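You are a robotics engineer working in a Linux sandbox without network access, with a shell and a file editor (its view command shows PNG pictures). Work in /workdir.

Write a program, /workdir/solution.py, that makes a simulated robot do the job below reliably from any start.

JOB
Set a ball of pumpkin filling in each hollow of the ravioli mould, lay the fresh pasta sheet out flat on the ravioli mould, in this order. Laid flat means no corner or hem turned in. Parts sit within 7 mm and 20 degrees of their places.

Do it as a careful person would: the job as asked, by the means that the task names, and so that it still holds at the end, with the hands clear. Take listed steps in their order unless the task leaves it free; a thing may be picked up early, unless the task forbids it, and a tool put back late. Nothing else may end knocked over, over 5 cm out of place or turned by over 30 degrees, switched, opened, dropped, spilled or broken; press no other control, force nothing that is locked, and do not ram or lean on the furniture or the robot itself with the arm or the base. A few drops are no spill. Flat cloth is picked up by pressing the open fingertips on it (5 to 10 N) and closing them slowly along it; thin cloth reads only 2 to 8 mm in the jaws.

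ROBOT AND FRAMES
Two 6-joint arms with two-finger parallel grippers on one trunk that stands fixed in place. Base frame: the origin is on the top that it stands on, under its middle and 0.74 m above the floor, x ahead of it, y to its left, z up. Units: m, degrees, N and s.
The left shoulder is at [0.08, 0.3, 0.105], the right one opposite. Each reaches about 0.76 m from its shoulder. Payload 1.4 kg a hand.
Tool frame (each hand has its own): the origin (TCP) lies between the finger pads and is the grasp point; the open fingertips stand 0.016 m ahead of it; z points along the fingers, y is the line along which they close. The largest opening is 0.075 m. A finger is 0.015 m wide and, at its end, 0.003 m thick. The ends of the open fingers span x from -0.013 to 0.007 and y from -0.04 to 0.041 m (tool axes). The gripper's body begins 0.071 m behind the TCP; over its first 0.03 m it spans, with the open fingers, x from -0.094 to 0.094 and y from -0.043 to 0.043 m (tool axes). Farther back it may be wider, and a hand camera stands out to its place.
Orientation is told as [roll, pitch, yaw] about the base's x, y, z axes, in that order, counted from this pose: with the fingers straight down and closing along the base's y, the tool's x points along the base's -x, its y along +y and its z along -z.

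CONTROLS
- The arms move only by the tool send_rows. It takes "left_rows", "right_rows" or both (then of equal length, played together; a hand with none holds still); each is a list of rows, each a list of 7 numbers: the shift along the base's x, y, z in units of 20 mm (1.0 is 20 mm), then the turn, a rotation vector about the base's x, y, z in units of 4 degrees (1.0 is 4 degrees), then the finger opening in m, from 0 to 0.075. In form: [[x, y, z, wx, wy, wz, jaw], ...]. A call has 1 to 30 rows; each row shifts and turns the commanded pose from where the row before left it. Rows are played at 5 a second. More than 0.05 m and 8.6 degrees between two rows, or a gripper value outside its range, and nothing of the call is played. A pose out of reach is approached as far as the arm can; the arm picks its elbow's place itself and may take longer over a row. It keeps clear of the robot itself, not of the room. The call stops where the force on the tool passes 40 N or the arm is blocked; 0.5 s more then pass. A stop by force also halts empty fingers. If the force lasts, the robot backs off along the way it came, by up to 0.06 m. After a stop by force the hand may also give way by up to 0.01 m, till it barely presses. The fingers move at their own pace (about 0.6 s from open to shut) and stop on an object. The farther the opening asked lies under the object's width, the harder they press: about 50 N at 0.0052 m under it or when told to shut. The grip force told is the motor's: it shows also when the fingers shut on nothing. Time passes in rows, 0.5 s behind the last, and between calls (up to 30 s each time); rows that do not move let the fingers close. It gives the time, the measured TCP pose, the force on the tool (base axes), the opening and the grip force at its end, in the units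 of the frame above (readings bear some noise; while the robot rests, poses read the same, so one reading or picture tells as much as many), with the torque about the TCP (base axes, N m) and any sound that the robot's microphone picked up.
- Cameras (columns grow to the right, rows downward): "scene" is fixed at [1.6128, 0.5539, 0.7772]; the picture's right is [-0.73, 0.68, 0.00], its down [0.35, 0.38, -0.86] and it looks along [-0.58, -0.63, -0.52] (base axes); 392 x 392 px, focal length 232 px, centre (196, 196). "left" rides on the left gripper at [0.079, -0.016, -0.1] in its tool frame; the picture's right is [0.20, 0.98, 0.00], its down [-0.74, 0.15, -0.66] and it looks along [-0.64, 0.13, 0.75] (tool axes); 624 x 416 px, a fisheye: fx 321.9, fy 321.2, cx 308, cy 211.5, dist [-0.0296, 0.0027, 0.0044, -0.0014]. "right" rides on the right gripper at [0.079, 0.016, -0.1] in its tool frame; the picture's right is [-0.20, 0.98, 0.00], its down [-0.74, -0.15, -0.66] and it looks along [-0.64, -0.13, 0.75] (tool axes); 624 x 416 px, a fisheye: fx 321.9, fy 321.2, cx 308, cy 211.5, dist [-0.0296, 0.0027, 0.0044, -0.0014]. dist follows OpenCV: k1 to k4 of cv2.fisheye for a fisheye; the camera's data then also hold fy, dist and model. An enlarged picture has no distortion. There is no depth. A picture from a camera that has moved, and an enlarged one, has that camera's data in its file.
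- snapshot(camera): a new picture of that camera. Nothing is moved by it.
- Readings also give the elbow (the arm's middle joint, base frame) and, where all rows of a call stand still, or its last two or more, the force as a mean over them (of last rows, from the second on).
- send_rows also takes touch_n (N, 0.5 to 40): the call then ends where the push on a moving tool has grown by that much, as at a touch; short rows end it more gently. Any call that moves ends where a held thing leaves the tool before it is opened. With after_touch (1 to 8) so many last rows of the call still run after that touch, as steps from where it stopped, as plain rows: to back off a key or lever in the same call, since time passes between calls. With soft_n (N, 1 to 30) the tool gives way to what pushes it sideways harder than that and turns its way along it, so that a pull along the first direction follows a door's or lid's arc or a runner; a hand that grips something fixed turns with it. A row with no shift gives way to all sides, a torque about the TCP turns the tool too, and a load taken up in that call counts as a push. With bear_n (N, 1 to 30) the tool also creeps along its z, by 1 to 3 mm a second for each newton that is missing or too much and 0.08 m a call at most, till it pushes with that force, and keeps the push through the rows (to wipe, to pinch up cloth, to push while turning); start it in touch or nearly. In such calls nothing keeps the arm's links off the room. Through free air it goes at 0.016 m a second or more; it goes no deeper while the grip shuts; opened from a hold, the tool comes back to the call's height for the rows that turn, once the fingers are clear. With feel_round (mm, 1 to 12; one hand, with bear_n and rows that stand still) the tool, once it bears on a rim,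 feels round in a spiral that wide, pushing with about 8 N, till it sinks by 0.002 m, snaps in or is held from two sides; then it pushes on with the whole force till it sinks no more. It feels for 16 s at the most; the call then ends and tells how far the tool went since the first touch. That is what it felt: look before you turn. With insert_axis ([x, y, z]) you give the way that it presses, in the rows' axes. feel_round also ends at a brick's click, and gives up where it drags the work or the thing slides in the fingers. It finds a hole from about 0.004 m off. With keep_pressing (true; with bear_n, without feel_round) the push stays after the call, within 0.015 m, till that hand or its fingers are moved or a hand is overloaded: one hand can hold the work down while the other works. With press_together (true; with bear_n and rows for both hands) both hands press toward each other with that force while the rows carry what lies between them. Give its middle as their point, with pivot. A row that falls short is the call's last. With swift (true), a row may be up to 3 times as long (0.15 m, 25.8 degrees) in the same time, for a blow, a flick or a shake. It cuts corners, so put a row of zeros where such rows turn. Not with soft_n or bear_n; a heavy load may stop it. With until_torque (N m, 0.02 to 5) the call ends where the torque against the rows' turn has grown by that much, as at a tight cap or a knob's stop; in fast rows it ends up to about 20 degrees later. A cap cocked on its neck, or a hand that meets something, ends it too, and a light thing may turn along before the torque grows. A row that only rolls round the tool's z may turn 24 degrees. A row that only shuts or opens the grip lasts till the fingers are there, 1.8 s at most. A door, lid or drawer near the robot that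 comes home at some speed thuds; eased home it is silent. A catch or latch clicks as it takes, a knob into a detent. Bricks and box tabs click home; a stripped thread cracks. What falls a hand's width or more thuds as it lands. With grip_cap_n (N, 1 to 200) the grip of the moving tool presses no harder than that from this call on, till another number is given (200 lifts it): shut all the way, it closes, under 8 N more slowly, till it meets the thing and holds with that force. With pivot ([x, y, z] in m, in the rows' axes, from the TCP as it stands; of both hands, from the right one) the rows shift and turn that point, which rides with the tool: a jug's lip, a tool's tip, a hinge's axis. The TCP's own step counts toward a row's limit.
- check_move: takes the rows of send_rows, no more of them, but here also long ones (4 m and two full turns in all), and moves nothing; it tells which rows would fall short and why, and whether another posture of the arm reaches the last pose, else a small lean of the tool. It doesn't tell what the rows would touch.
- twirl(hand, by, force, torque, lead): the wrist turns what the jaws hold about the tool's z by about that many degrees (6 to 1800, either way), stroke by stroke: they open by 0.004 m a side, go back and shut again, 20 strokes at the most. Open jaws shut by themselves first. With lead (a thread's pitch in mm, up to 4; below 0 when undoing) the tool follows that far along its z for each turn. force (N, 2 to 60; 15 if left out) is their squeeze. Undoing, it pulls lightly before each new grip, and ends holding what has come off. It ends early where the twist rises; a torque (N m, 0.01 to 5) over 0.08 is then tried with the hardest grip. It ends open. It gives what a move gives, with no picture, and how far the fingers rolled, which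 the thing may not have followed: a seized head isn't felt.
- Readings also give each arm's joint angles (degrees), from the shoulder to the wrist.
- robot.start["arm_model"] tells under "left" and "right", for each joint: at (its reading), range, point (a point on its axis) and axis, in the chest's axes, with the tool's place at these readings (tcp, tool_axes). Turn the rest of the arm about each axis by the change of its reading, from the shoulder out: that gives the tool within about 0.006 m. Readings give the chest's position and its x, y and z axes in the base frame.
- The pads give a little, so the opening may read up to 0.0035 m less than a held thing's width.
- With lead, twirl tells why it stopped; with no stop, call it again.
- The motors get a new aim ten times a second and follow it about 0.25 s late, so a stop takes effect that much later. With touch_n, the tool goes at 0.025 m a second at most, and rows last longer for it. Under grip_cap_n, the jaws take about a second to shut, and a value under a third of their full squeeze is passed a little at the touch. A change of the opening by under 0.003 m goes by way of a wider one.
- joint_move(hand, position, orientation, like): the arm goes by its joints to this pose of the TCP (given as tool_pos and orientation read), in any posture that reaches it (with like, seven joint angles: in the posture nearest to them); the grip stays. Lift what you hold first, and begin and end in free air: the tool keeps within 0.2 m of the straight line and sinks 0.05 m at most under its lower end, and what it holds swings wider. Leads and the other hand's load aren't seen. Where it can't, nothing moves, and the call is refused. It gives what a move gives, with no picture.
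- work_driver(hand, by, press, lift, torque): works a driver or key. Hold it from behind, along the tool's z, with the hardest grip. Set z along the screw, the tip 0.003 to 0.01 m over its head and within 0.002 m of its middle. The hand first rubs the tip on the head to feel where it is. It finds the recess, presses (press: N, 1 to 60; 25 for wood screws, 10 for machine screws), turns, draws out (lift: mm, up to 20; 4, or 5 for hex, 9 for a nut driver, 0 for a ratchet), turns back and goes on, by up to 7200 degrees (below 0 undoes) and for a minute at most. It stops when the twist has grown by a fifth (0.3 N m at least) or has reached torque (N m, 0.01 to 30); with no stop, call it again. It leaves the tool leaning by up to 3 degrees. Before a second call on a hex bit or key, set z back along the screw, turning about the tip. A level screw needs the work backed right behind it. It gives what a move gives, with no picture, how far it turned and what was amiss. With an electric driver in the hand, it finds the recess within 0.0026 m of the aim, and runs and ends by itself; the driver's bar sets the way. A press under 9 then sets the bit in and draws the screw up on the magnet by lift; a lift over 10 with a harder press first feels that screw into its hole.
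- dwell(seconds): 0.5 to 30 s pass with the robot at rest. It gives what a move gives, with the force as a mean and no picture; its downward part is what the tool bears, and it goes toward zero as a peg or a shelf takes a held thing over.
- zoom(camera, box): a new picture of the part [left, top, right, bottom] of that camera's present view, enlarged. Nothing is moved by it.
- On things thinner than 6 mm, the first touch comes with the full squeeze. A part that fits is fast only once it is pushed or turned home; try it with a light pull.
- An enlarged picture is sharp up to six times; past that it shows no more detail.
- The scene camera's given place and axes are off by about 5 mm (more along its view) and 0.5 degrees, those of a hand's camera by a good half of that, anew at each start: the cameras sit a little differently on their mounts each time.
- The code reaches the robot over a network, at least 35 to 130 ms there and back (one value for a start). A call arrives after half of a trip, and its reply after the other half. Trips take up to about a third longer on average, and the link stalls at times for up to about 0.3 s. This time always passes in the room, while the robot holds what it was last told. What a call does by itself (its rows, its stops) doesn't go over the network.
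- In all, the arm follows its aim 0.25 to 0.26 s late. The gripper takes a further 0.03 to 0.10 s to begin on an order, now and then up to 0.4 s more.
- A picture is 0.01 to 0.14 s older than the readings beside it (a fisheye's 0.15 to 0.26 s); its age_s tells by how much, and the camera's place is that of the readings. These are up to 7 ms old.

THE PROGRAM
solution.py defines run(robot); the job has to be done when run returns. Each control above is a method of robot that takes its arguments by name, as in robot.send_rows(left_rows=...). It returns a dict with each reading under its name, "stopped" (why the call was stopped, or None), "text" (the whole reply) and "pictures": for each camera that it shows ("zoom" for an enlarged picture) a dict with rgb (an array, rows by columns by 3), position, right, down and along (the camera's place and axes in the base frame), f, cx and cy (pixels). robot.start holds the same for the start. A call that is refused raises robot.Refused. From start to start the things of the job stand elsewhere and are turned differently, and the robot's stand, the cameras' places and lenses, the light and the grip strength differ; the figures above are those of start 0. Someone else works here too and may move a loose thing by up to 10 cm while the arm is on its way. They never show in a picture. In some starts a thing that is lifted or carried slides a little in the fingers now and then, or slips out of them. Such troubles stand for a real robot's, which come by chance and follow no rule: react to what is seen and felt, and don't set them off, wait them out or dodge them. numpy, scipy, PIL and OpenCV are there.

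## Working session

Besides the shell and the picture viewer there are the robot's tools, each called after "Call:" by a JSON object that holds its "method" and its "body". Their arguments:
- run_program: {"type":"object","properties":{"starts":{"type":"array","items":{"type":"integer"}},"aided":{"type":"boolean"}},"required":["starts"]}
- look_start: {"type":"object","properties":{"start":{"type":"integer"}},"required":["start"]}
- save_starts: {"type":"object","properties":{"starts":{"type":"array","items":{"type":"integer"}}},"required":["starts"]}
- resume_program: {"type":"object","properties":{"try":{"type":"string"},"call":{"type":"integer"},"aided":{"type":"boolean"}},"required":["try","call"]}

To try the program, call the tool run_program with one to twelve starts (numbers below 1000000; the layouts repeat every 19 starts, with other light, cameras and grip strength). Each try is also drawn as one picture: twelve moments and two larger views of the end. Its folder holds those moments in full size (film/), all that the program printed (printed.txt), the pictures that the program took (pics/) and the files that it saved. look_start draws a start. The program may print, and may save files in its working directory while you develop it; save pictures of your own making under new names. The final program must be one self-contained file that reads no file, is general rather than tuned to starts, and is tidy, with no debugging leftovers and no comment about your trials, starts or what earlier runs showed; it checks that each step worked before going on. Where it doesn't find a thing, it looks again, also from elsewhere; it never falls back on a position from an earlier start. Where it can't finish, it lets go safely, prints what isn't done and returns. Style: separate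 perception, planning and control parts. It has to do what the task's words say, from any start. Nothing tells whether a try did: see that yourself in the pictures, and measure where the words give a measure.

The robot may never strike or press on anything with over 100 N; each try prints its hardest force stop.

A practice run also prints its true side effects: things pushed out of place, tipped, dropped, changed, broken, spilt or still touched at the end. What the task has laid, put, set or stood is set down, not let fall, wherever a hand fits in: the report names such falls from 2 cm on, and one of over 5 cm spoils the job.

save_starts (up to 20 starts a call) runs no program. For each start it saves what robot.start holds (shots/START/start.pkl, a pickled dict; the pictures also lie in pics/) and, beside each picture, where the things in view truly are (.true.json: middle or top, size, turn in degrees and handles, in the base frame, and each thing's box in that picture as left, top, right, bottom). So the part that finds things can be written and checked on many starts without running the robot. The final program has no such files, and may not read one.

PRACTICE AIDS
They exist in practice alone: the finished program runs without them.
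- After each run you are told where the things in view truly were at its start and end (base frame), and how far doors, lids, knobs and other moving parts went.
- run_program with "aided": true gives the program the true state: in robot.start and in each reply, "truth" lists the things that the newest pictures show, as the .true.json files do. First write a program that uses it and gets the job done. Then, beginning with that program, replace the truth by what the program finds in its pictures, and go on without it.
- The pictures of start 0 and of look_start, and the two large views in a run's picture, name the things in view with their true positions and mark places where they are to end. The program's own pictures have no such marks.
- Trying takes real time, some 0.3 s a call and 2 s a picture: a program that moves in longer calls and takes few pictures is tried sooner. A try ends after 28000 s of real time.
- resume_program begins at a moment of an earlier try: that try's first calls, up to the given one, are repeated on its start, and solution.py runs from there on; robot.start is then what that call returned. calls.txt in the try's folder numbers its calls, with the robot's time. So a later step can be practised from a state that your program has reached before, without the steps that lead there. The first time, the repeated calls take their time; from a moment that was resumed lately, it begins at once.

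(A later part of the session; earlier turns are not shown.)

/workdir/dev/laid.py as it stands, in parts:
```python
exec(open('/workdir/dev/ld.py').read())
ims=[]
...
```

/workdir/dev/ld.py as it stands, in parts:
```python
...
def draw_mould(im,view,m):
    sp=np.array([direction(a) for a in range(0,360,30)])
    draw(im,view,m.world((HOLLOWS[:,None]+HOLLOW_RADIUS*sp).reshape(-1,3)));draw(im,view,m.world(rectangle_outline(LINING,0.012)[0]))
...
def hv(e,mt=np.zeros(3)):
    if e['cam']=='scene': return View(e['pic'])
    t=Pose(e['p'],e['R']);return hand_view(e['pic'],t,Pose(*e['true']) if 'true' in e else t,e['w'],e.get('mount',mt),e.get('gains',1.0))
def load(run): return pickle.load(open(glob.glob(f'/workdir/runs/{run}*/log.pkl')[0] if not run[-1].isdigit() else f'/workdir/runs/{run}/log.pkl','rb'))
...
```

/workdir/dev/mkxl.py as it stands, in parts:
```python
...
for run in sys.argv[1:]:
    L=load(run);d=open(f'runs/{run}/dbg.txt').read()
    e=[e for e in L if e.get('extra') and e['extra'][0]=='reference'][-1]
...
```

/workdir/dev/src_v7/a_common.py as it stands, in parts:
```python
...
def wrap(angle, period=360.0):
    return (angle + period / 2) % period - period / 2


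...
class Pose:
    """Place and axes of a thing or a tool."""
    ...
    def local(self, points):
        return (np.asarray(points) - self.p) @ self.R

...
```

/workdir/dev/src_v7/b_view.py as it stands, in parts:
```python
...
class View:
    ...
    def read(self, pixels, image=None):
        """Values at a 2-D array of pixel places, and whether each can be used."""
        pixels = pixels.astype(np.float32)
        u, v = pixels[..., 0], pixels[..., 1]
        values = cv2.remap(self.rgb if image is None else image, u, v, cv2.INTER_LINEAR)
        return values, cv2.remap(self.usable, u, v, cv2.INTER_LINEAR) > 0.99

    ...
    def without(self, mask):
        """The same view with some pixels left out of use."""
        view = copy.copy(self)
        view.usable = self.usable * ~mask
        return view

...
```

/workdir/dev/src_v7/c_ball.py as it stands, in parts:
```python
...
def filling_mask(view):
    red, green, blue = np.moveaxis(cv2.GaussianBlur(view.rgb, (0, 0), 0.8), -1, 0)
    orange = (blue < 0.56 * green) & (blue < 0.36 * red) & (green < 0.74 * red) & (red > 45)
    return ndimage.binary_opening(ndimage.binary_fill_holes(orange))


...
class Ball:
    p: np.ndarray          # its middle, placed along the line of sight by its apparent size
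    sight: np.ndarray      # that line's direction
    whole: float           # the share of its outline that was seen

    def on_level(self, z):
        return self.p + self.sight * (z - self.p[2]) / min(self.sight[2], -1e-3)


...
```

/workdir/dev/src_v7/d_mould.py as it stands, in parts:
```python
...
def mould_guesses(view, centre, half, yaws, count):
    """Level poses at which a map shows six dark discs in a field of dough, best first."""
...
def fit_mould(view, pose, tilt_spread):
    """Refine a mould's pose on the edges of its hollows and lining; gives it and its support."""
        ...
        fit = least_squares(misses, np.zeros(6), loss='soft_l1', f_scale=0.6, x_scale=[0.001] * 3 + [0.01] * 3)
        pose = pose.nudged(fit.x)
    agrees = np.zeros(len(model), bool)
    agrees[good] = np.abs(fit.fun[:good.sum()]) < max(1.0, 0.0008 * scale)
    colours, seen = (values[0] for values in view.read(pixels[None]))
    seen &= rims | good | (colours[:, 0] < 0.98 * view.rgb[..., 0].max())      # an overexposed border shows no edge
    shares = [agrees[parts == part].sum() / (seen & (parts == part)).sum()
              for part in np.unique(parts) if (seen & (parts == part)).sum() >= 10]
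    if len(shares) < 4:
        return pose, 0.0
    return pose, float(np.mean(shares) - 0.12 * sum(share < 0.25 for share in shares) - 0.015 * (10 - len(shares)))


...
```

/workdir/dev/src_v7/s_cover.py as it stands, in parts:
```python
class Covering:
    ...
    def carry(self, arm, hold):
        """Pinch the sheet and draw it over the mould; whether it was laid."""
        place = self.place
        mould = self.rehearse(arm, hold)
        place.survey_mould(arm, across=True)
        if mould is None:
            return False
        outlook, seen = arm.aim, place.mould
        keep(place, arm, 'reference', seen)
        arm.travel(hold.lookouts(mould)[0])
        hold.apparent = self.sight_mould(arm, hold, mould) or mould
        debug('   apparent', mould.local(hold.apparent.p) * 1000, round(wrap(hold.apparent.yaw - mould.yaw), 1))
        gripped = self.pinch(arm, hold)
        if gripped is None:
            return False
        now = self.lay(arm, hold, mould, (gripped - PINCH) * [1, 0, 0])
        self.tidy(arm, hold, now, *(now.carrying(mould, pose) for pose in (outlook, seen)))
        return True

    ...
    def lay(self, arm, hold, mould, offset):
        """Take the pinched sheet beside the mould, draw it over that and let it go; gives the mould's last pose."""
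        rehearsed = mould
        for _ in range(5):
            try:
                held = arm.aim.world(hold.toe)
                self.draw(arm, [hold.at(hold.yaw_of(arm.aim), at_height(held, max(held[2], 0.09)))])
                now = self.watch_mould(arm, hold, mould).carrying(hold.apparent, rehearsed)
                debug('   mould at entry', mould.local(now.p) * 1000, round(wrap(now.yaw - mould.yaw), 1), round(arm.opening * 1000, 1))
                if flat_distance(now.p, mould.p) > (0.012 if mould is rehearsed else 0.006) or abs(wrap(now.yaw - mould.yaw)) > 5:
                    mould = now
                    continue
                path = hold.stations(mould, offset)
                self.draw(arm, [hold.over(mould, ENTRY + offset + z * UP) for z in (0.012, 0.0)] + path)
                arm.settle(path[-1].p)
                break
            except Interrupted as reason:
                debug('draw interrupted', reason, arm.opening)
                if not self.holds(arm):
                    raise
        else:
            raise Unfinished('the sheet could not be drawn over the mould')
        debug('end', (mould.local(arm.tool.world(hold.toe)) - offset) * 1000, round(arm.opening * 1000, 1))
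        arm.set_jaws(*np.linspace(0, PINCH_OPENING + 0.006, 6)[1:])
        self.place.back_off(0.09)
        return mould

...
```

View /workdir/pics/m.png

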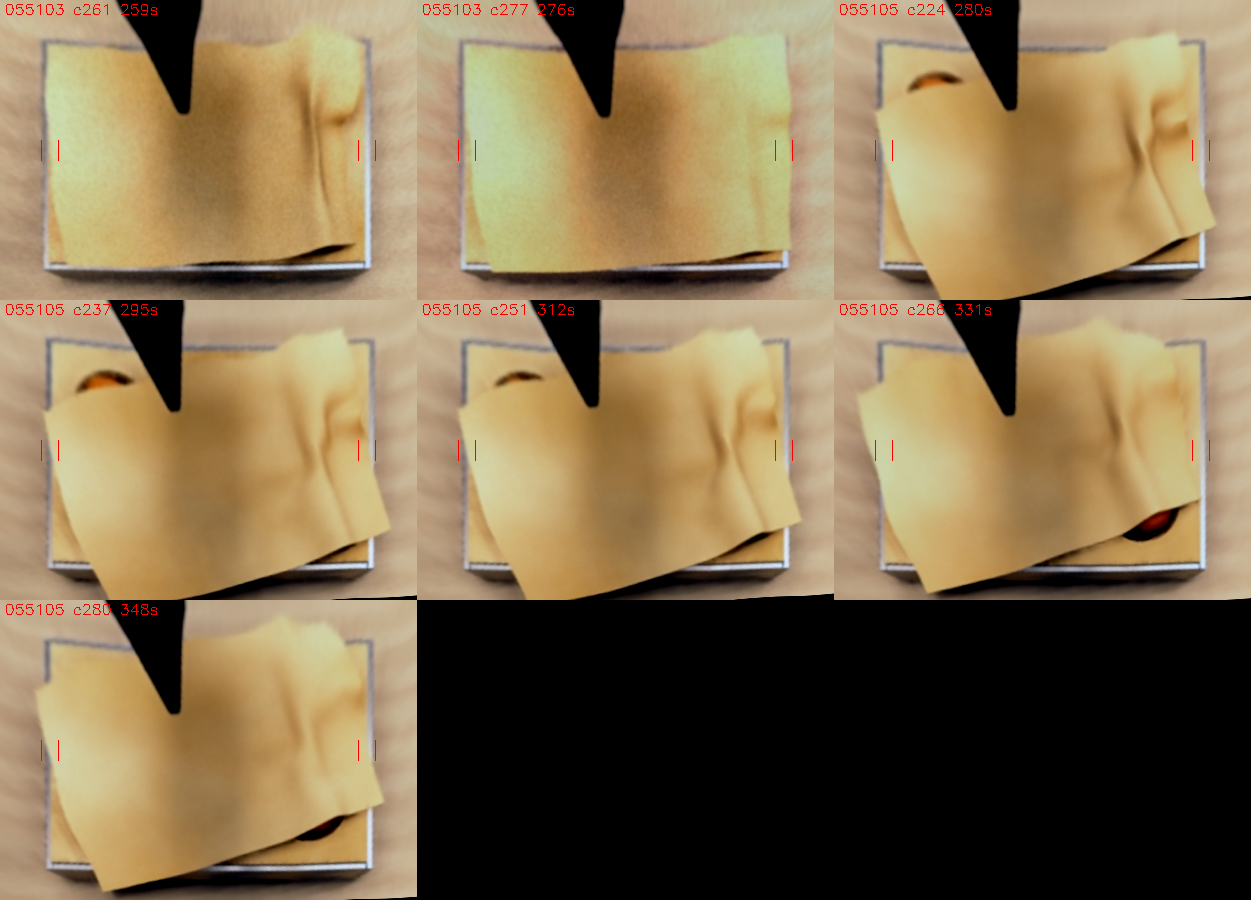

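```bash
cd /workdir && for r in 053 054 055; do for d in runs/${r}_*; do echo -n "${d##*start}: p$(grep ' hold ' $d/dbg.txt | tail -1 | awk '{print $6}') g$(grep ' end ' $d/dbg.txt | awk '{print $NF}') $(grep -m1 ' laid ' $d/dbg.txt | sed -E 's/.*laid //; s/ TRUE.*//; s/ +/ /g') | "; done; echo; done; cat > /tmp/t9.py <<'E'
exec(open('dev/ld.py').read())
code=open('/workdir/src/d_mould.py').read().replace("    if len(shares) < 4:","    PARTS[:]=[f'{int(agrees[parts==part].sum())}/{int((seen & (parts == part)).sum())}' for part in np.unique(parts)]\n    if len(shares) < 4:")
PARTS=[];exec(code)
ims=[]
for d in sorted(glob.glob('runs/055*')):
    txt=open(d+'/dbg.txt').read().split('\n');L=load(d[5:]);n=0
    for l in txt:
        if 'at entry' not in l and 'apparent' not in l: continue
        n+=1
        if n>2: continue
        c=int(l[1:].split()[0]);i=[k for k,e in enumerate(L) if e['tag'].startswith(f'c{c} ')][0];v=hv(L[i])
        ref=[e for e in L[:i] if e.get('extra') and e['extra'][0]=='reference'][-1];m=Pose(*ref['extra'][1])
        bare=v.without(ndimage.binary_dilation(filling_mask(v), iterations=2))
        fits=sorted([(*fit_mould(bare,g,3.0),' '.join(PARTS)) for g in mould_guesses(v,m.p,0.15,m.yaw+np.arange(-44,45,4),5)],key=lambda f:-f[1])
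        f=lambda F:' '.join(f"({m.local(p.p)[0]*1e3:.0f},{m.local(p.p)[1]*1e3:.0f},{wrap(p.yaw-m.yaw,180):.0f}):{s:.2f}" for p,s,_ in F)
        print(d[-3:],c,f(fits[:2]),fits[0][2] if fits[0][1]<0.5 else '')
        if d[-2:] in('00','99','05'):
            im=np.clip(v.rgb,0,255).astype(np.uint8).copy();draw_mould(im,v,fits[0][0]);cv2.putText(im,d[-3:],(5,400),0,1,(255,0,0),2);ims.append(im[:280])
cv2.imwrite('pics/m.png',np.vstack([np.hstack(ims[i:i+2]) for i in range(0,len(ims),2)])[...,::-1])
E
python3 /tmp/t9.py
```

```text
58: p0 g3.1 [ 0.9 -8.2] 4 8 | 62: p-24 g2.2 [-1.5 0.6] 6 154 | 63: p-33 g1.5 [ 6.4 -6.1] 12 246 | 67: p-18 g2.1 [-3. 1.4] 3 12 | 68: p-30 g1.5 [ -2.6 -12.6] 14 121 | 69: p-9 g3.1 [-3.3 5.5] 1 41 | 70: p-18 g2.1 [-4.4 1.9] 0 53 | 71: p g  | 72: p-21 g2.5 [-0.9 1.7] 2 31 | 73: p-21 g2.9 [ 0.7 -0.5] 5 69 | 74: p-3 g3.1 [-1.5 -1.5] 5 0 | 75: p-21 g2.9 [11.3 10.4] -3 493 | 
76: p-15 g3.4 [4.1 2.8] 2 613  | 77: p0 g3.1 [ 5.7 -2.3] 2 40  | 78: p-15 g3.0 [ 8.4 -1.6] 7 145  | 79: p-21 g2.2 [10.1 -5.2] 10 315  | 82: p-33 g1.9 [1.8 2.4] 6 99  | 85: p0 g3.1 [-0.5 1.1] 0 22  | 87: p-30 g1.8 [1.3 0.9] 5 10  | 88: p-6 g3.0 [ 0.9 -2.7] 4 31  | 89: p-18 g3.0 [1.4 1.1] 1 64  | 90: p0 g3.2 [-0.4 -6.3] 1 0  | 91: p-24 g2.9 [0.1 1.2] 1 1188  | 94: p-24 g2.2 [13.4 3.6] 7 359  | 
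100: p-24 g2.5 [-3.4 5.5] 3 21  | 101: p-33 g1.9 [1.1 1.3] 6 0  | 102: p-18 g1.8 [ 6.9 -14. ] 18 429  | 103: p-12 g3.1 [ 1.4 -0.3] 5 12  | 105: p-21 g2.2
-18.0] [ 7.7 -11.4] 16 587  | 106: p-27 g2.7 [ 0.2 -3. ] 7 48  | 109: p0 g3.1 [ 4.2 -7.1] 2 0  | 110: p-24 g2.0 [ 9.4 -8.4] 15 608  | 111: p-21 g2.8 [1.8 0.6] 2 59  | 112: p-9 g2.8 [0. 5.9] 0 0  | 96: p0 g3.4 [ 4.8 -8.6] 3 9  | 99: p-15 g2.0 [-4. 2.6] 1 2  | 
100 204 (-49,12,-1):0.00 (55,-9,0):0.00 11/24 6/20 3/22 3/15 1/16 0/18 0/0 20/20 8/12 9/26
100 225 (2,-1,0):0.04 (52,-11,0):0.00 10/21 6/14 3/17 4/14 2/12 0/15 0/0 13/14 9/13 16/28
101 210 (5,1,1):0.65 (-54,-13,0):0.00 
101 234 (5,2,1):0.59 (-56,-15,4):0.00 
102 216 (-2,-14,0):0.78 (-2,-76,0):0.32 
102 237 (-3,-14,0):0.64 (60,-13,-0):0.19 
103 233 (-6,-4,0):0.51 (-5,-66,0):0.00 
103 252 (-7,-4,0):0.49 (56,-1,1):0.00 14/28 13/22 10/22 6/17 1/19 3/12 12/13 20/20 17/17 30/30
105 187 (1,-7,0):0.45 (57,-8,-7):0.00 8/23 8/13 7/18 6/12 0/14 5/8 0/0 19/19 19/20 30/30
105 208 (1,-6,0):0.15 (48,-21,-2):0.00 10/24 9/19 6/19 7/13 0/12 4/8 0/0 0/19 19/19 16/25
106 210 (8,10,-0):0.53 (74,15,0):0.00 
106 231 (8,10,-0):0.33 (-49,11,4):0.00 12/22 7/15 7/18 2/15 2/14 3/8 13/19 18/20 20/20 30/30
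109 246 (-5,10,-0):0.79 (-67,10,-0):-0.09 
109 265 (-5,9,-0):0.78 (-67,9,0):0.08 
110 224 (-5,-12,1):0.33 (47,-26,-1):0.00 11/22 6/19 9/18 3/13 3/13 7/7 0/0 20/20 19/19 30/30
110 258 (-4,-11,1):0.46 (53,-18,0):0.00 12/23 8/20 8/17 4/13 2/10 5/7 0/0 20/20 19/19 30/30
111 236 (-3,-11,1):0.48 (-7,-78,0):0.00 10/23 9/17 7/21 5/15 2/15 4/10 12/14 20/20 17/17 30/30
111 257 (-3,-10,1):0.51 (52,-13,-2):0.00 
112 976 (-2,5,-1):0.54 (57,7,0):0.00 
112 996 (-2,7,-0):0.57 (57,7,0):0.00 
t96 249 (-7,3,0):0.79 (-69,3,0):-0.07 
t96 268 (-7,2,0):0.57 (-69,2,0):-0.06 
t99 179 (-3,8,0):0.32 (-3,-53,0):0.00 15/24 7/18 11/22 3/13 1/18 4/12 2/4 20/20 20/20 30/30
t99 198 (-2,8,0):0.56 (-2,-56,0):0.00 
```

View /workdir/pics/m.png

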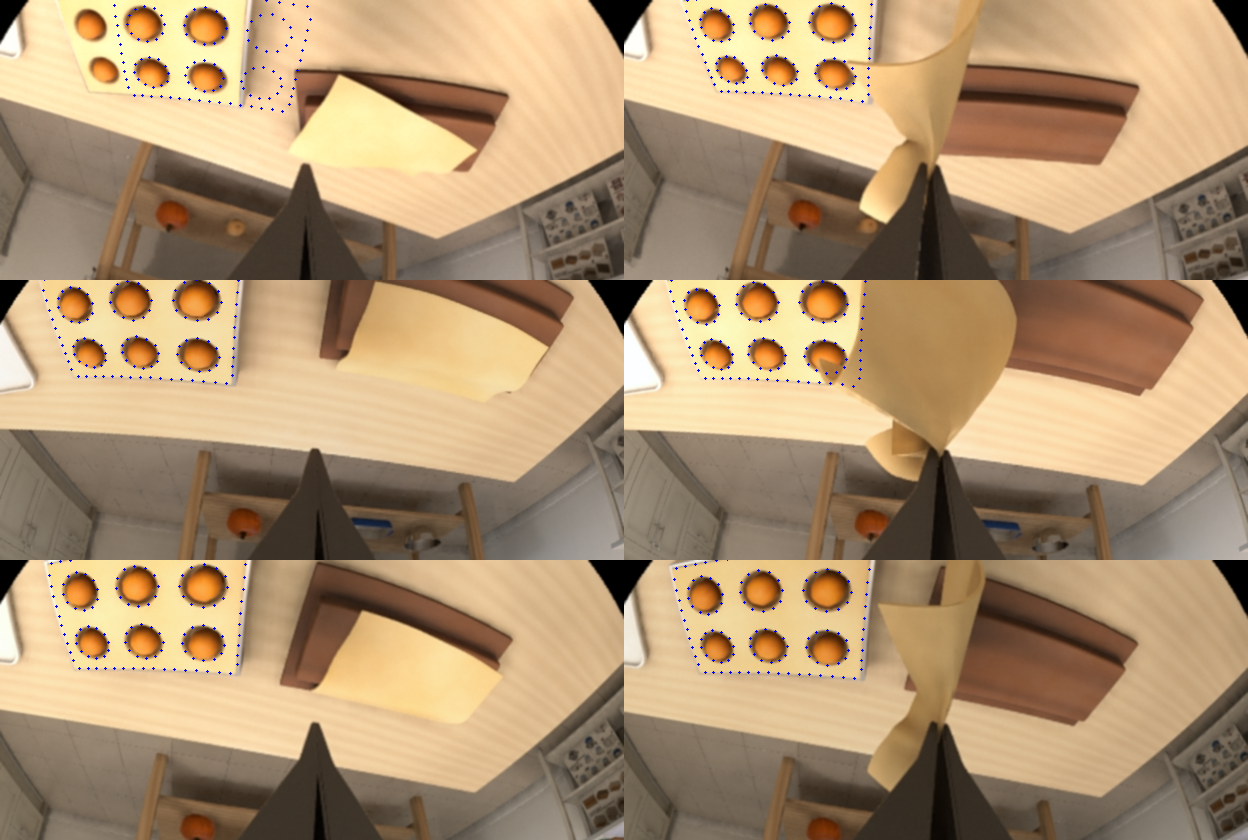

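```bash
cd /workdir && wc -l src/*.py && cat src/s_cover.py
```

```text
  138 src/a_common.py
  203 src/b_view.py
   84 src/c_ball.py
   88 src/d_mould.py
  190 src/e_sheet.py
   87 src/f_cover.py
  168 src/m_plan.py
  181 src/n_plan_sheet.py
  179 src/p_arm.py
  126 src/q_search.py
  214 src/r_fill.py
  272 src/s_cover.py
   10 src/z_run.py
 1940 total


class Covering:
    """The second step: the sheet onto the filled mould."""

    def __init__(self, place):
        self.place = place
        self.rock = 0.5            # the tilt with which both fingertips are thought to bear on the sheet
        self.missed = []           # where the sheet lay before each pinch that took no hold
        self.sheet = self.board = None

    def run(self):
        self.search()
        arm = self.place.arms_for(self.sheet.p, self.place.mould.p)[0]
        for _ in range(14):
            try:
                self.survey(arm)
                self.learn_tilt()
                if self.board is not None and footing(self.sheet, self.board) < 0.008:
                    self.slide(arm)
                    continue
                chosen, hold = self.choose_hold()
                if chosen is not arm:
                    arm = chosen
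                elif self.carry(arm, hold):
                    return
            except Interrupted as reason:
                debug('interrupted', reason)
                self.board = None
                arm.set_down()
                self.place.back_off()
        raise Unfinished('the sheet is not laid on the mould')

    def note(self, sheet, board):
        self.sheet = sheet.facing(heading(self.place.mould.p - sheet.p))
        self.place.mould = self.place.mould.facing(self.sheet.yaw)
        self.board = board

    def search(self):
        found = self.place.search(lambda view: find_sheet(view, view.middle(), 0.3, self.place.mould),
                                  [] if self.sheet is None else [self.sheet.p])
        if found is None:
            raise Unfinished('the sheet was not found')
        self.note(*found)

    def survey(self, arm):
        """Look at the whole sheet and its board with a hand's camera, following it if it was moved."""
        if not arm.pose_errors:
            self.place.survey_mould(arm)
        arm.jaw = 0.0
        for attempt, aside in enumerate((90, 90, 55, 125, 90)):
            view = self.place.hand_view(arm, self.sheet.world(0.3 * PINCH), 0.13, self.sheet.yaw + aside)
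            found = None if view is None else find_sheet(view, self.sheet.p, 0.15, self.place.mould, self.board)
            if found is None:
                debug('sheet not seen')
                self.search()
                continue
            moved = flat_distance(found[0].p, self.sheet.p)
            self.note(*found)
            debug('sheet', self.sheet.p[:2] * 1000, round(self.sheet.yaw, 1), 'footing', self.board and round(footing(self.sheet, self.board) * 1000), true_sheet(self.place)[:26])
            if moved < 0.06 and (self.board is not None or attempt > 2):
                return
        raise Unfinished('the sheet could not be seen from close by')

    def learn_tilt(self):
        """After a pinch that took no hold: a finger that bore alone has drawn the sheet its way, so ease that one."""
        if self.missed and self.missed[-1] is not None:
            self.rock += np.copysign(2.5 * 0.8 ** (len(self.missed) - 1), self.missed[-1].local(self.sheet.p)[0])
            self.missed[-1] = None
            debug('rock', self.rock)

    def slide(self, arm):
        """Slide the sheet on its board with the shut fingers, towards where its hem can be pinched."""
        for start, shift in strokes(arm.kinematics, self.sheet, self.board):
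            for pose in pressing_poses(arm.kinematics, start, shift):
                way = arm.way_to(pose.shifted(0.026 * UP), onward=[pose, pose.shifted(shift)])
                if way is not None:
                    arm.follow(way)
                    touched = arm.press_down(0.012, 0.05)
                    debug('slide', shift[:2] * 1000, touched, (tips_of(arm.tool) - start) * 1000)
                    if touched:
                        arm.drag(shift)
                    arm.let_up(0.02)
                    return
        raise Interrupted('the hem of the sheet cannot be brought onto the board')

    def choose_hold(self):
        """An arm and a hold for the draw that keep clear of the robot."""
        mould = self.place.mould
        for arm in self.place.arms_for(self.sheet.p, mould.p):
            self.place.use(arm)
            for hold in holds(arm.kinematics, self.sheet, mould):
                pinch = hold.level(self.sheet.yaw, at_height(self.sheet.world(PINCH), BLOCK_TOP - 0.005))
                draw = [hold.lookouts(mould)[0], hold.over(mould, ENTRY), *hold.stations(mould),
                        hold.over(mould, STATIONS[-1] + [0.008, 0.0, -0.006])]
                if arm.way_to(pinch.shifted(0.03 * UP), onward=[pinch] + draw):
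                    debug('hold', arm.side, hold.side, hold.pitch, [int(hold.rock(mould.yaw, p) or 0) for p in mould.world(STATIONS)])
                    return arm, hold
        raise Interrupted('no hand can draw the sheet onto the mould')

    def rehearse(self, arm, hold):
        """Go over the mould with the empty hand; gives the mould's pose for the draw, or None if it has moved."""
        arm.jaw = 0.0
        tips, moulds = [], []
        for point in SIGHTINGS:
            arm.travel(hold.over(self.place.mould, point), MOULD_TOP + 0.04, 0.02)
            moulds.append(self.place.track_mould(arm.look()))
            tips.append(tips_of(arm.tool))
            if moulds[-1] is None:
                debug('rehearsal: mould not seen', point)
                return None
        mould = lane(tips, moulds)
        hold.skew = wrap(moulds[1].yaw - mould.yaw)
        debug('lane', mould.p * 1000, round(mould.yaw, 1), 'skew', round(hold.skew, 1), mould.local(tips[0]) * 1000 - moulds[0].local(tips[0]) * 1000)
        return mould if abs(hold.skew) < 9 and flat_distance(mould.local(tips[0]), moulds[0].local(tips[0])) < 0.012 else None

    def carry(self, arm, hold):
        """Pinch the sheet and draw it over the mould; whether it was laid."""
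        place = self.place
        mould = self.rehearse(arm, hold)
        place.survey_mould(arm, across=True)
        if mould is None:
            return False
        outlook, seen = arm.aim, place.mould
        keep(place, arm, 'reference', seen)
        arm.travel(hold.lookouts(mould)[0])
        hold.apparent = self.sight_mould(arm, hold, mould) or mould
        debug('   apparent', mould.local(hold.apparent.p) * 1000, round(wrap(hold.apparent.yaw - mould.yaw), 1))
        gripped = self.pinch(arm, hold)
        if gripped is None:
            return False
        now = self.lay(arm, hold, mould, (gripped - PINCH) * [1, 0, 0])
        self.tidy(arm, hold, now, *(now.carrying(mould, pose) for pose in (outlook, seen)))
        return True

    def tidy(self, arm, hold, mould, outlook, seen):
        """Smooth the laid sheet and stroke it to the middle, looking from an outlook whence the mould was seen so."""
        upright = Hold(arm.kinematics, hold.side, 0, hold.skew)
        mould = Pose(at_height(mould.p, MOULD_TOP), mould.R)
        centring = Centring()
        for strokes_left in range(9, -1, -1):
            sheet = None
            try:
                arm.jaw = 0.0
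                arm.travel(arm.kinematics.leaned(outlook) or outlook)
                sheet, amiss = sheet_on_mould(arm.look(), seen)
                keep(self.place, arm, 'laid', seen)
                debug('laid', sheet.p[:2] * 1000, round(sheet.yaw), round(amiss * 1e6), true_sheet(self.place, True), true_balls(self.place))
                stroke = centring.next_stroke(sheet) if strokes_left else None
                if stroke is None:
                    break
                start, shift, angle, arm.jaw = stroke
                arm.travel(upright.over(mould, start + 0.024 * UP), MOULD_TOP + 0.04)
                if not arm.press_down(0.015, 0.04, 0.005, 9):
                    raise Unfinished('the mould is not felt under the sheet')
                debug('nudge', start * 1000, shift * 1000, round(angle), round(arm.jaw * 1000), mould.local(tips_of(arm.tool)) * 1000, arm.force)
                arm.drag(mould.R @ shift, angle)
                debug('nudged', mould.local(tips_of(arm.tool)) * 1000, arm.force)
                arm.let_up(0.025)
            except Interrupted as reason:
                debug('nudge interrupted', reason)
                self.place.back_off()
        if sheet is None or np.linalg.norm(sheet.p) > 0.007 or abs(sheet.yaw) > 20 or amiss > 600e-6:
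            raise Unfinished('the sheet is not seen to lie flat on the middle of the mould')

    def lay(self, arm, hold, mould, offset):
        """Take the pinched sheet beside the mould, draw it over that and let it go; gives the mould's last pose."""
        rehearsed = mould
        for _ in range(5):
            try:
                held = arm.aim.world(hold.toe)
                self.draw(arm, [hold.at(hold.yaw_of(arm.aim), at_height(held, max(held[2], 0.09)))])
                now = self.watch_mould(arm, hold, mould).carrying(hold.apparent, rehearsed)
                debug('   mould at entry', mould.local(now.p) * 1000, round(wrap(now.yaw - mould.yaw), 1), round(arm.opening * 1000, 1))
                if flat_distance(now.p, mould.p) > (0.012 if mould is rehearsed else 0.006) or abs(wrap(now.yaw - mould.yaw)) > 5:
                    mould = now
                    continue
                path = hold.stations(mould, offset)
                self.draw(arm, [hold.over(mould, ENTRY + offset + z * UP) for z in (0.012, 0.0)] + path)
                arm.settle(path[-1].p)
                break
            except Interrupted as reason:
                debug('draw interrupted', reason, arm.opening)
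                if not self.holds(arm):
                    raise
        else:
            raise Unfinished('the sheet could not be drawn over the mould')
        debug('end', (mould.local(arm.tool.world(hold.toe)) - offset) * 1000, round(arm.opening * 1000, 1))
        arm.set_jaws(*np.linspace(0, PINCH_OPENING + 0.006, 6)[1:])
        self.place.back_off(0.09)
        return mould

    def watch_mould(self, arm, hold, mould):
        """Carry the sheet to where the mould comes into sight; gives the pose that it appears to have."""
        for pose in hold.lookouts(mould):
            self.draw(arm, [pose])
            apparent = self.sight_mould(arm, hold, mould)
            if apparent is not None:
                return apparent
            debug('   mould not seen at entry')
        raise Interrupted('the mould is not in sight')

    @staticmethod
    def sight_mould(arm, hold, mould):
        """The pose in which a mould near its last one appears from a lookout, or None."""
        seen = find_mould(arm.look(), mould.p, 0.15, mould.yaw, 44, least=0.4)
        if seen is None:
            return None
        tips = tips_of(arm.tool)
        return Pose(at_height(tips + about_z(-hold.skew) @ (seen.p - tips), mould.p[2]), about_z(seen.yaw - hold.skew))

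    @staticmethod
    def holds(arm):
        return arm.jaw == 0 and arm.opening > 0.0011

    @staticmethod
    def draw(arm, stations):
        path = [arm.aim]
        for station in stations:
            path += arm.kinematics.line(path[-1], station, 0.008)
        arm.follow(path[1:])

    def see_hem(self, view, spread):
        """Place the sheet anew from a view close to its hem; whether it is still about where it was."""
        view = view.without(view.covered_by(self.place.mould.world(grid(MOULD, 0.005))))
        supports = supports_of(self.board, self.place.mould)
        sheet, support, _ = fit_sheet(view, dough_image(view), self.sheet, supports, self.sheet.world(PINCH), spread)
        debug('   hem', self.sheet.local(sheet.p) * 1000, round(sheet.yaw - self.sheet.yaw, 1), round(support, 2))
        if support < 0.3:
            return False
        if self.board is not None:
            self.board = sheet.carrying(self.sheet, self.board)
        self.sheet = sheet
        return True

    def pinch(self, arm, hold):
        """Press the open fingers on the hem and shut them; gives the point of the sheet that is held, or None."""
        def stand():
            spot = drape(self.sheet.world([PINCH]), supports_of(self.board, self.place.mould))[0]
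            return hold.rocked(self.sheet.yaw, spot, self.rock)

        surveyed = self.sheet
        arm.jaw = PINCH_OPENING
        above = stand().shifted(0.028 * UP)
        arm.travel(arm.kinematics.leaned(above, 2) or above, 0.08)
        if not self.see_hem(arm.look(), 0.01):
            return None
        for _ in range(3):
            arm.line(stand().shifted(0.022 * UP), 0.01)
            if not arm.press_down(0.01, 0.048):
                return None
            sunk = stand().p[2] - arm.tool.p[2]
            view = arm.look().raised(sunk)
            keep(self.place, arm, 'touch', self.sheet, self.board, sunk)
            if not self.see_hem(view, 0.0003):
                return None
            gripped = self.sheet.local(arm.tool.world(hold.toe))
            debug('touch', round(sunk * 1000, 1), gripped * 1000, round(wrap(heading(arm.tool.R[:, 1]) - self.sheet.yaw, 180), 1))
            if abs(gripped[0] - PINCH[0]) < 0.005 and abs(gripped[1]) < 0.005:
                break
            arm.let_up(0.012)
        with contextlib.suppress(Interrupted):      # a fold that gives way feels like a loss
            arm.set_jaws(*np.linspace(PINCH_OPENING, 0, 9)[1:], grip_cap_n=200)
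        arm.set_jaws(0.0)
        arm.shift(0.022 * UP, 0.006)
        debug('pinched', round(arm.opening * 1000, 1))
        if self.holds(arm):
            return gripped
        self.missed.append(surveyed)
        arm.shift(-0.01 * UP, 0.006)
        arm.set_jaws(0.015, 0.03, PINCH_OPENING)
        return None
```

```bash
cd /workdir && cat src/n_plan_sheet.py src/z_run.py
```

```text
# The sheet is pinched at the middle of a short hem and drawn lengthwise onto the mould.
# Its pose and the mould's are taken with their x axes pointing the way of that draw.

PINCH_OPENING = 0.034
PINCH = np.array([SHEET[0] - 0.029, 0.0, 0.0])      # the middle between the fingers, on the sheet
FOOTING = PINCH + np.array([[0.023, 0.0, 0.0], [-0.023, 0.0, 0.0]])
# Stations of the fingertips, from the middle of the mould's top. At the entry the sheet hangs free beside the mould,
# whose edge then brushes its tail back.
ENTRY = np.array([-0.15, 0.0, 0.142])
STATIONS = np.array([[-0.13, 0.0, 0.124], [-0.052, 0.0, 0.12], [-0.013, 0.0, 0.098], [0.019, 0.0, 0.072],
                     [0.04, 0.0, 0.05], [0.051, 0.0, 0.03], [0.057, 0.0, 0.013]])
HEAD_LIFTS = (0, 15, 28, 28, 28, 24, 12)      # tilts there that keep the hem's corners off the balls
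SIGHTINGS = np.array([[-0.06, 0.0, 0.028], [0.06, 0.0, 0.028]])      # where the empty hand measures that way


@dataclass
class Hold:
    """How the hand holds the sheet: the side to which its camera stands, and its pitch."""
    kinematics: Kinematics
    side: int
    pitch: float
    skew: float = 0.0        # how much more yaw its camera sees in things than the way of the hand bears out
    apparent: Pose = None    # how the mould appeared from the lookout before the sheet was fetched

    @property
    def toe(self):
        """Where the fingers meet the sheet, in tool axes: pitched, they do so with their lower corners."""
        return np.array([FINGERTIP[0] * np.clip(-self.pitch / 20, -1, 1), 0.0, FINGER_REACH])

    def level(self, yaw, point):
        """The pose with both fingertips level at a point, on a sheet of some yaw."""
        return self.rocked(yaw, point, 0)

    def yaw_of(self, pose):
        """The yaw of the sheet that a hand holds in a pose."""
        return heading(pose.R[:, 1]) - 90 - 90 * self.side

    def rock(self, yaw, point, wanted=0):
        """The turn about the pinched fold, nearest to the one wanted, by which the arm reaches a point; or None."""
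        outward = np.sign(direction(yaw) @ (self.kinematics.base - point))
        angles = sorted({wanted, *range(min(wanted, 0), 0, 4), *(outward * np.arange(0, 37, 4))},
                        key=lambda angle: abs(angle - wanted))
        return next((angle for angle in angles if self.kinematics.reaches(self.rocked(yaw, point, angle), 3)), None)

    def rocked(self, yaw, point, angle):
        """The level pose turned about the fold; above zero, the finger nearer to the hem is the lower one."""
        axes = turn(direction(yaw + 90) * np.radians(angle)) @ attitude(0, self.pitch, yaw + 90 * self.side)
        return Pose(point - axes @ self.toe, axes)

    def at(self, yaw, point, lift=0):
        angle = self.rock(yaw, point, -lift)
        if angle is not None:
            return self.rocked(yaw, point, angle)
        return self.kinematics.leaned(self.level(yaw, point)) or self.level(yaw, point)

    def over(self, mould, point, lift=0):
        return self.at(mould.yaw + self.skew, mould.world(point), lift)

    def lookouts(self, mould):
        """Poses near the entry from which the camera has the whole mould in sight; the best first."""
        back = np.array([0.0, -self.side, 0.0])
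        first = ENTRY + 0.012 * UP + max(0.0, -0.003 * self.pitch) * back
        return [self.over(mould, first + step) for step in (0.0, 0.07 * back + [0.04, 0, 0], [-0.06, 0, 0] - 0.03 * back)]

    def stations(self, mould, offset=0.0):
        return [self.over(mould, point + offset, lift) for point, lift in zip(STATIONS, HEAD_LIFTS)]


def lane(tips, moulds):
    """The mould's pose as the fingertips' readings have it, from how it was seen with them at two places."""
    first, last = (mould.local(point) for mould, point in zip(moulds, tips))
    axes = about_z(heading(tips[1] - tips[0]) - heading(last - first))
    return Pose(tips[1] - axes @ last, axes)


def holds(kinematics, sheet, mould):
    """Holds with which an arm can pinch the sheet and draw it over the mould, the most upright first."""
    spot = at_height(sheet.world(PINCH), BLOCK_TOP)
    spot += 0.004 * direction(kinematics.azimuth(spot))
    found = []
    for hold in (Hold(kinematics, side, pitch) for side in (-1, 1) for pitch in range(-45, 34, 3)):
        if all(kinematics.reaches(hold.level(sheet.yaw, spot + z * UP), 2) for z in (0.025, -0.01)):
            rocks = [hold.rock(mould.yaw, point) for point in mould.world([ENTRY, STATIONS[1], STATIONS[-1]])]
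            if None not in rocks:
                found.append((abs(hold.pitch) + 0.7 * np.abs(rocks).max(), hold))
    return [hold for _, hold in sorted(found, key=lambda entry: entry[0])]


def footing(sheet, board, shifts=np.zeros(3)):
    """How far inside the block's top both pinching fingers stand, with the sheet shifted."""
    block = Support(board, BLOCK)
    return -np.max([block.overhang(foot + shifts) for foot in sheet.world(FOOTING)], 0)


def strokes(kinematics, sheet, board):
    """Ways of a fingertip on the sheet that slide its hem onto the block, as (start, shift); best first.

    The finger presses near the edge that leads, as cloth can be pulled but not pushed. A far sheet is drawn
    a little off its middle, so that it turns square to the arm, which then reaches it more easily.
    """
    shifts = grid([0.16, 0.16], 0.004)
    shift = shifts[np.argmin(np.linalg.norm(shifts, axis=1) + (footing(sheet, board, shifts) < 0.017))]
    way = unit(shift)
    block = Support(board, BLOCK)
    places = grid(SHEET - 0.012, 0.005)
    spots = at_height(sheet.p, BLOCK_TOP + SHEET_THICKNESS) + places @ sheet.R.T
    along = way @ sheet.R
    ahead = np.min((SHEET - places[:, :2] * np.sign(along[:2])) / (np.abs(along[:2]) + 1e-6), 1)
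    askew = wrap(kinematics.azimuth(sheet.p) + 90 - sheet.yaw, 180) * (kinematics.radius(sheet.p) > 0.5)
    aside = np.abs(np.cross(spots - sheet.world(0.25 * PINCH), way)[:, 2] - 0.0003 * askew)
    lengths = np.linspace(0, min(np.linalg.norm(shift), 0.05), 11)
    on_block = np.array([block.overhang(spots + length * way) < -0.011 for length in lengths])
    room = lengths[np.maximum(np.cumprod(on_block, 0).sum(0) - 1, 0)]
    cost = ahead + 0.6 * aside + 1.5 * (lengths[-1] - room)
    for index in sorted(np.nonzero(room > 0.3 * lengths[-1])[0], key=cost.__getitem__)[:60:6]:
        yield spots[index], room[index] * way


def pressing_poses(kinematics, start, shift):
    """Poses of the shut fingers on a point from which they can make a stroke, the most upright first."""
    far = max(start, start + shift, key=kinematics.radius) + 0.025 * UP
    far += 0.008 * direction(kinematics.azimuth(far))
    asides = (0, 45, -45, 90, -90) if kinematics.radius(far) < 0.53 else (70, -70, 90, -90)
    for aside in asides:
        pose = kinematics.leaned(tips_at(far, attitude(0, 0, kinematics.azimuth(far) + aside)))
        if pose is not None and pose.R[2, 2] < -0.68:
            yield tips_at(start, pose.R)


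class Centring:
    """Strokes of the fingertips that smooth a laid sheet and draw it to the middle of the mould.

    They keep between the hollows and near the edge that leads. All is told in the mould's axes.
    """

    def __init__(self):
        self.count = 0
        self.slack = 0.001         # the part of a stroke that the sheet does not follow
        self.apart = True          # whether the fingers stand apart to draw sideways
        self.last = None           # the sheet's place before the last stroke, and that stroke's way

    def next_stroke(self, sheet):
        """The stroke for a sheet that lies so, as (start, shift, turn, opening); None if it lies well."""
        self.count += 1
        if self.count == 1:
            return self.smoothing(sheet)
        early = self.count < 5
        if np.linalg.norm(sheet.p) < (0.0035 if early else 0.0045) and abs(sheet.yaw) < (10 if early else 15):
            return None
        if self.last is not None:
            before, way = self.last
            self.slack = np.clip(self.slack - 0.6 * np.clip(sheet.p @ way, before @ way, 0.006), -0.002, 0.008)
            self.apart ^= bool(abs(way[1]) > 0.3 and sheet.p @ way < 0.7 * before @ way)
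        x, y, _ = -sheet.p
        lengthwise = abs(x) > abs(y) and (abs(sheet.yaw) < 9 or abs(x) > 0.01)
        start, shift, angle, opening = (self.lengthwise if lengthwise else self.sideways)(sheet)
        self.last = sheet.p, unit(shift)
        return start, shift + self.slack * unit(shift), angle, opening

    @staticmethod
    def smoothing(sheet):
        """Draw out the ridge that the pinch has left beside the leading hem."""
        x = np.clip(sheet.p[0], -0.02, 0.006)
        return np.array([LAID[0] - 0.028 + x, 0.0, 0.0]), np.array([max(0.013 - x, 0.01), 0.0, 0.0]), 0.0, 0.0

    @staticmethod
    def lengthwise(sheet):
        x = np.clip(-sheet.p[0], -0.022, 0.022)
        return np.array([np.copysign(LAID[0] - 0.02 - abs(x), x), 0.0, 0.0]), np.array([x, 0.0, 0.0]), 0.0, 0.0

    def sideways(self, sheet):
        """This governs the sheet's turn too: by the fingers' own if they stand apart, else by the end they take."""
        shift = np.clip(-sheet.p, -0.022, 0.022)
        angle = -np.clip(sheet.yaw, -10, 10) * (self.apart and abs(sheet.yaw) > 5)
        start = np.array([0.0, np.copysign(LAID[1] - 0.022 - abs(shift[1]), shift[1]), 0.0])
        shift += about_z(angle) @ start - start
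        shift[0] = np.clip(shift[0], -0.012, 0.012)
        start[0] = -shift[0] / 2 - (0.0 if self.apart else np.copysign(0.031, sheet.yaw * start[1]))
        return start, shift, angle, 0.059 if self.apart else 0.0


def run(robot):
    place = Workplace(robot)
    try:
        Filling(place).run()
        Covering(place).run()
    except (Unfinished, Interrupted) as reason:
        print('Not done:', reason)
    place.withdraw()
```

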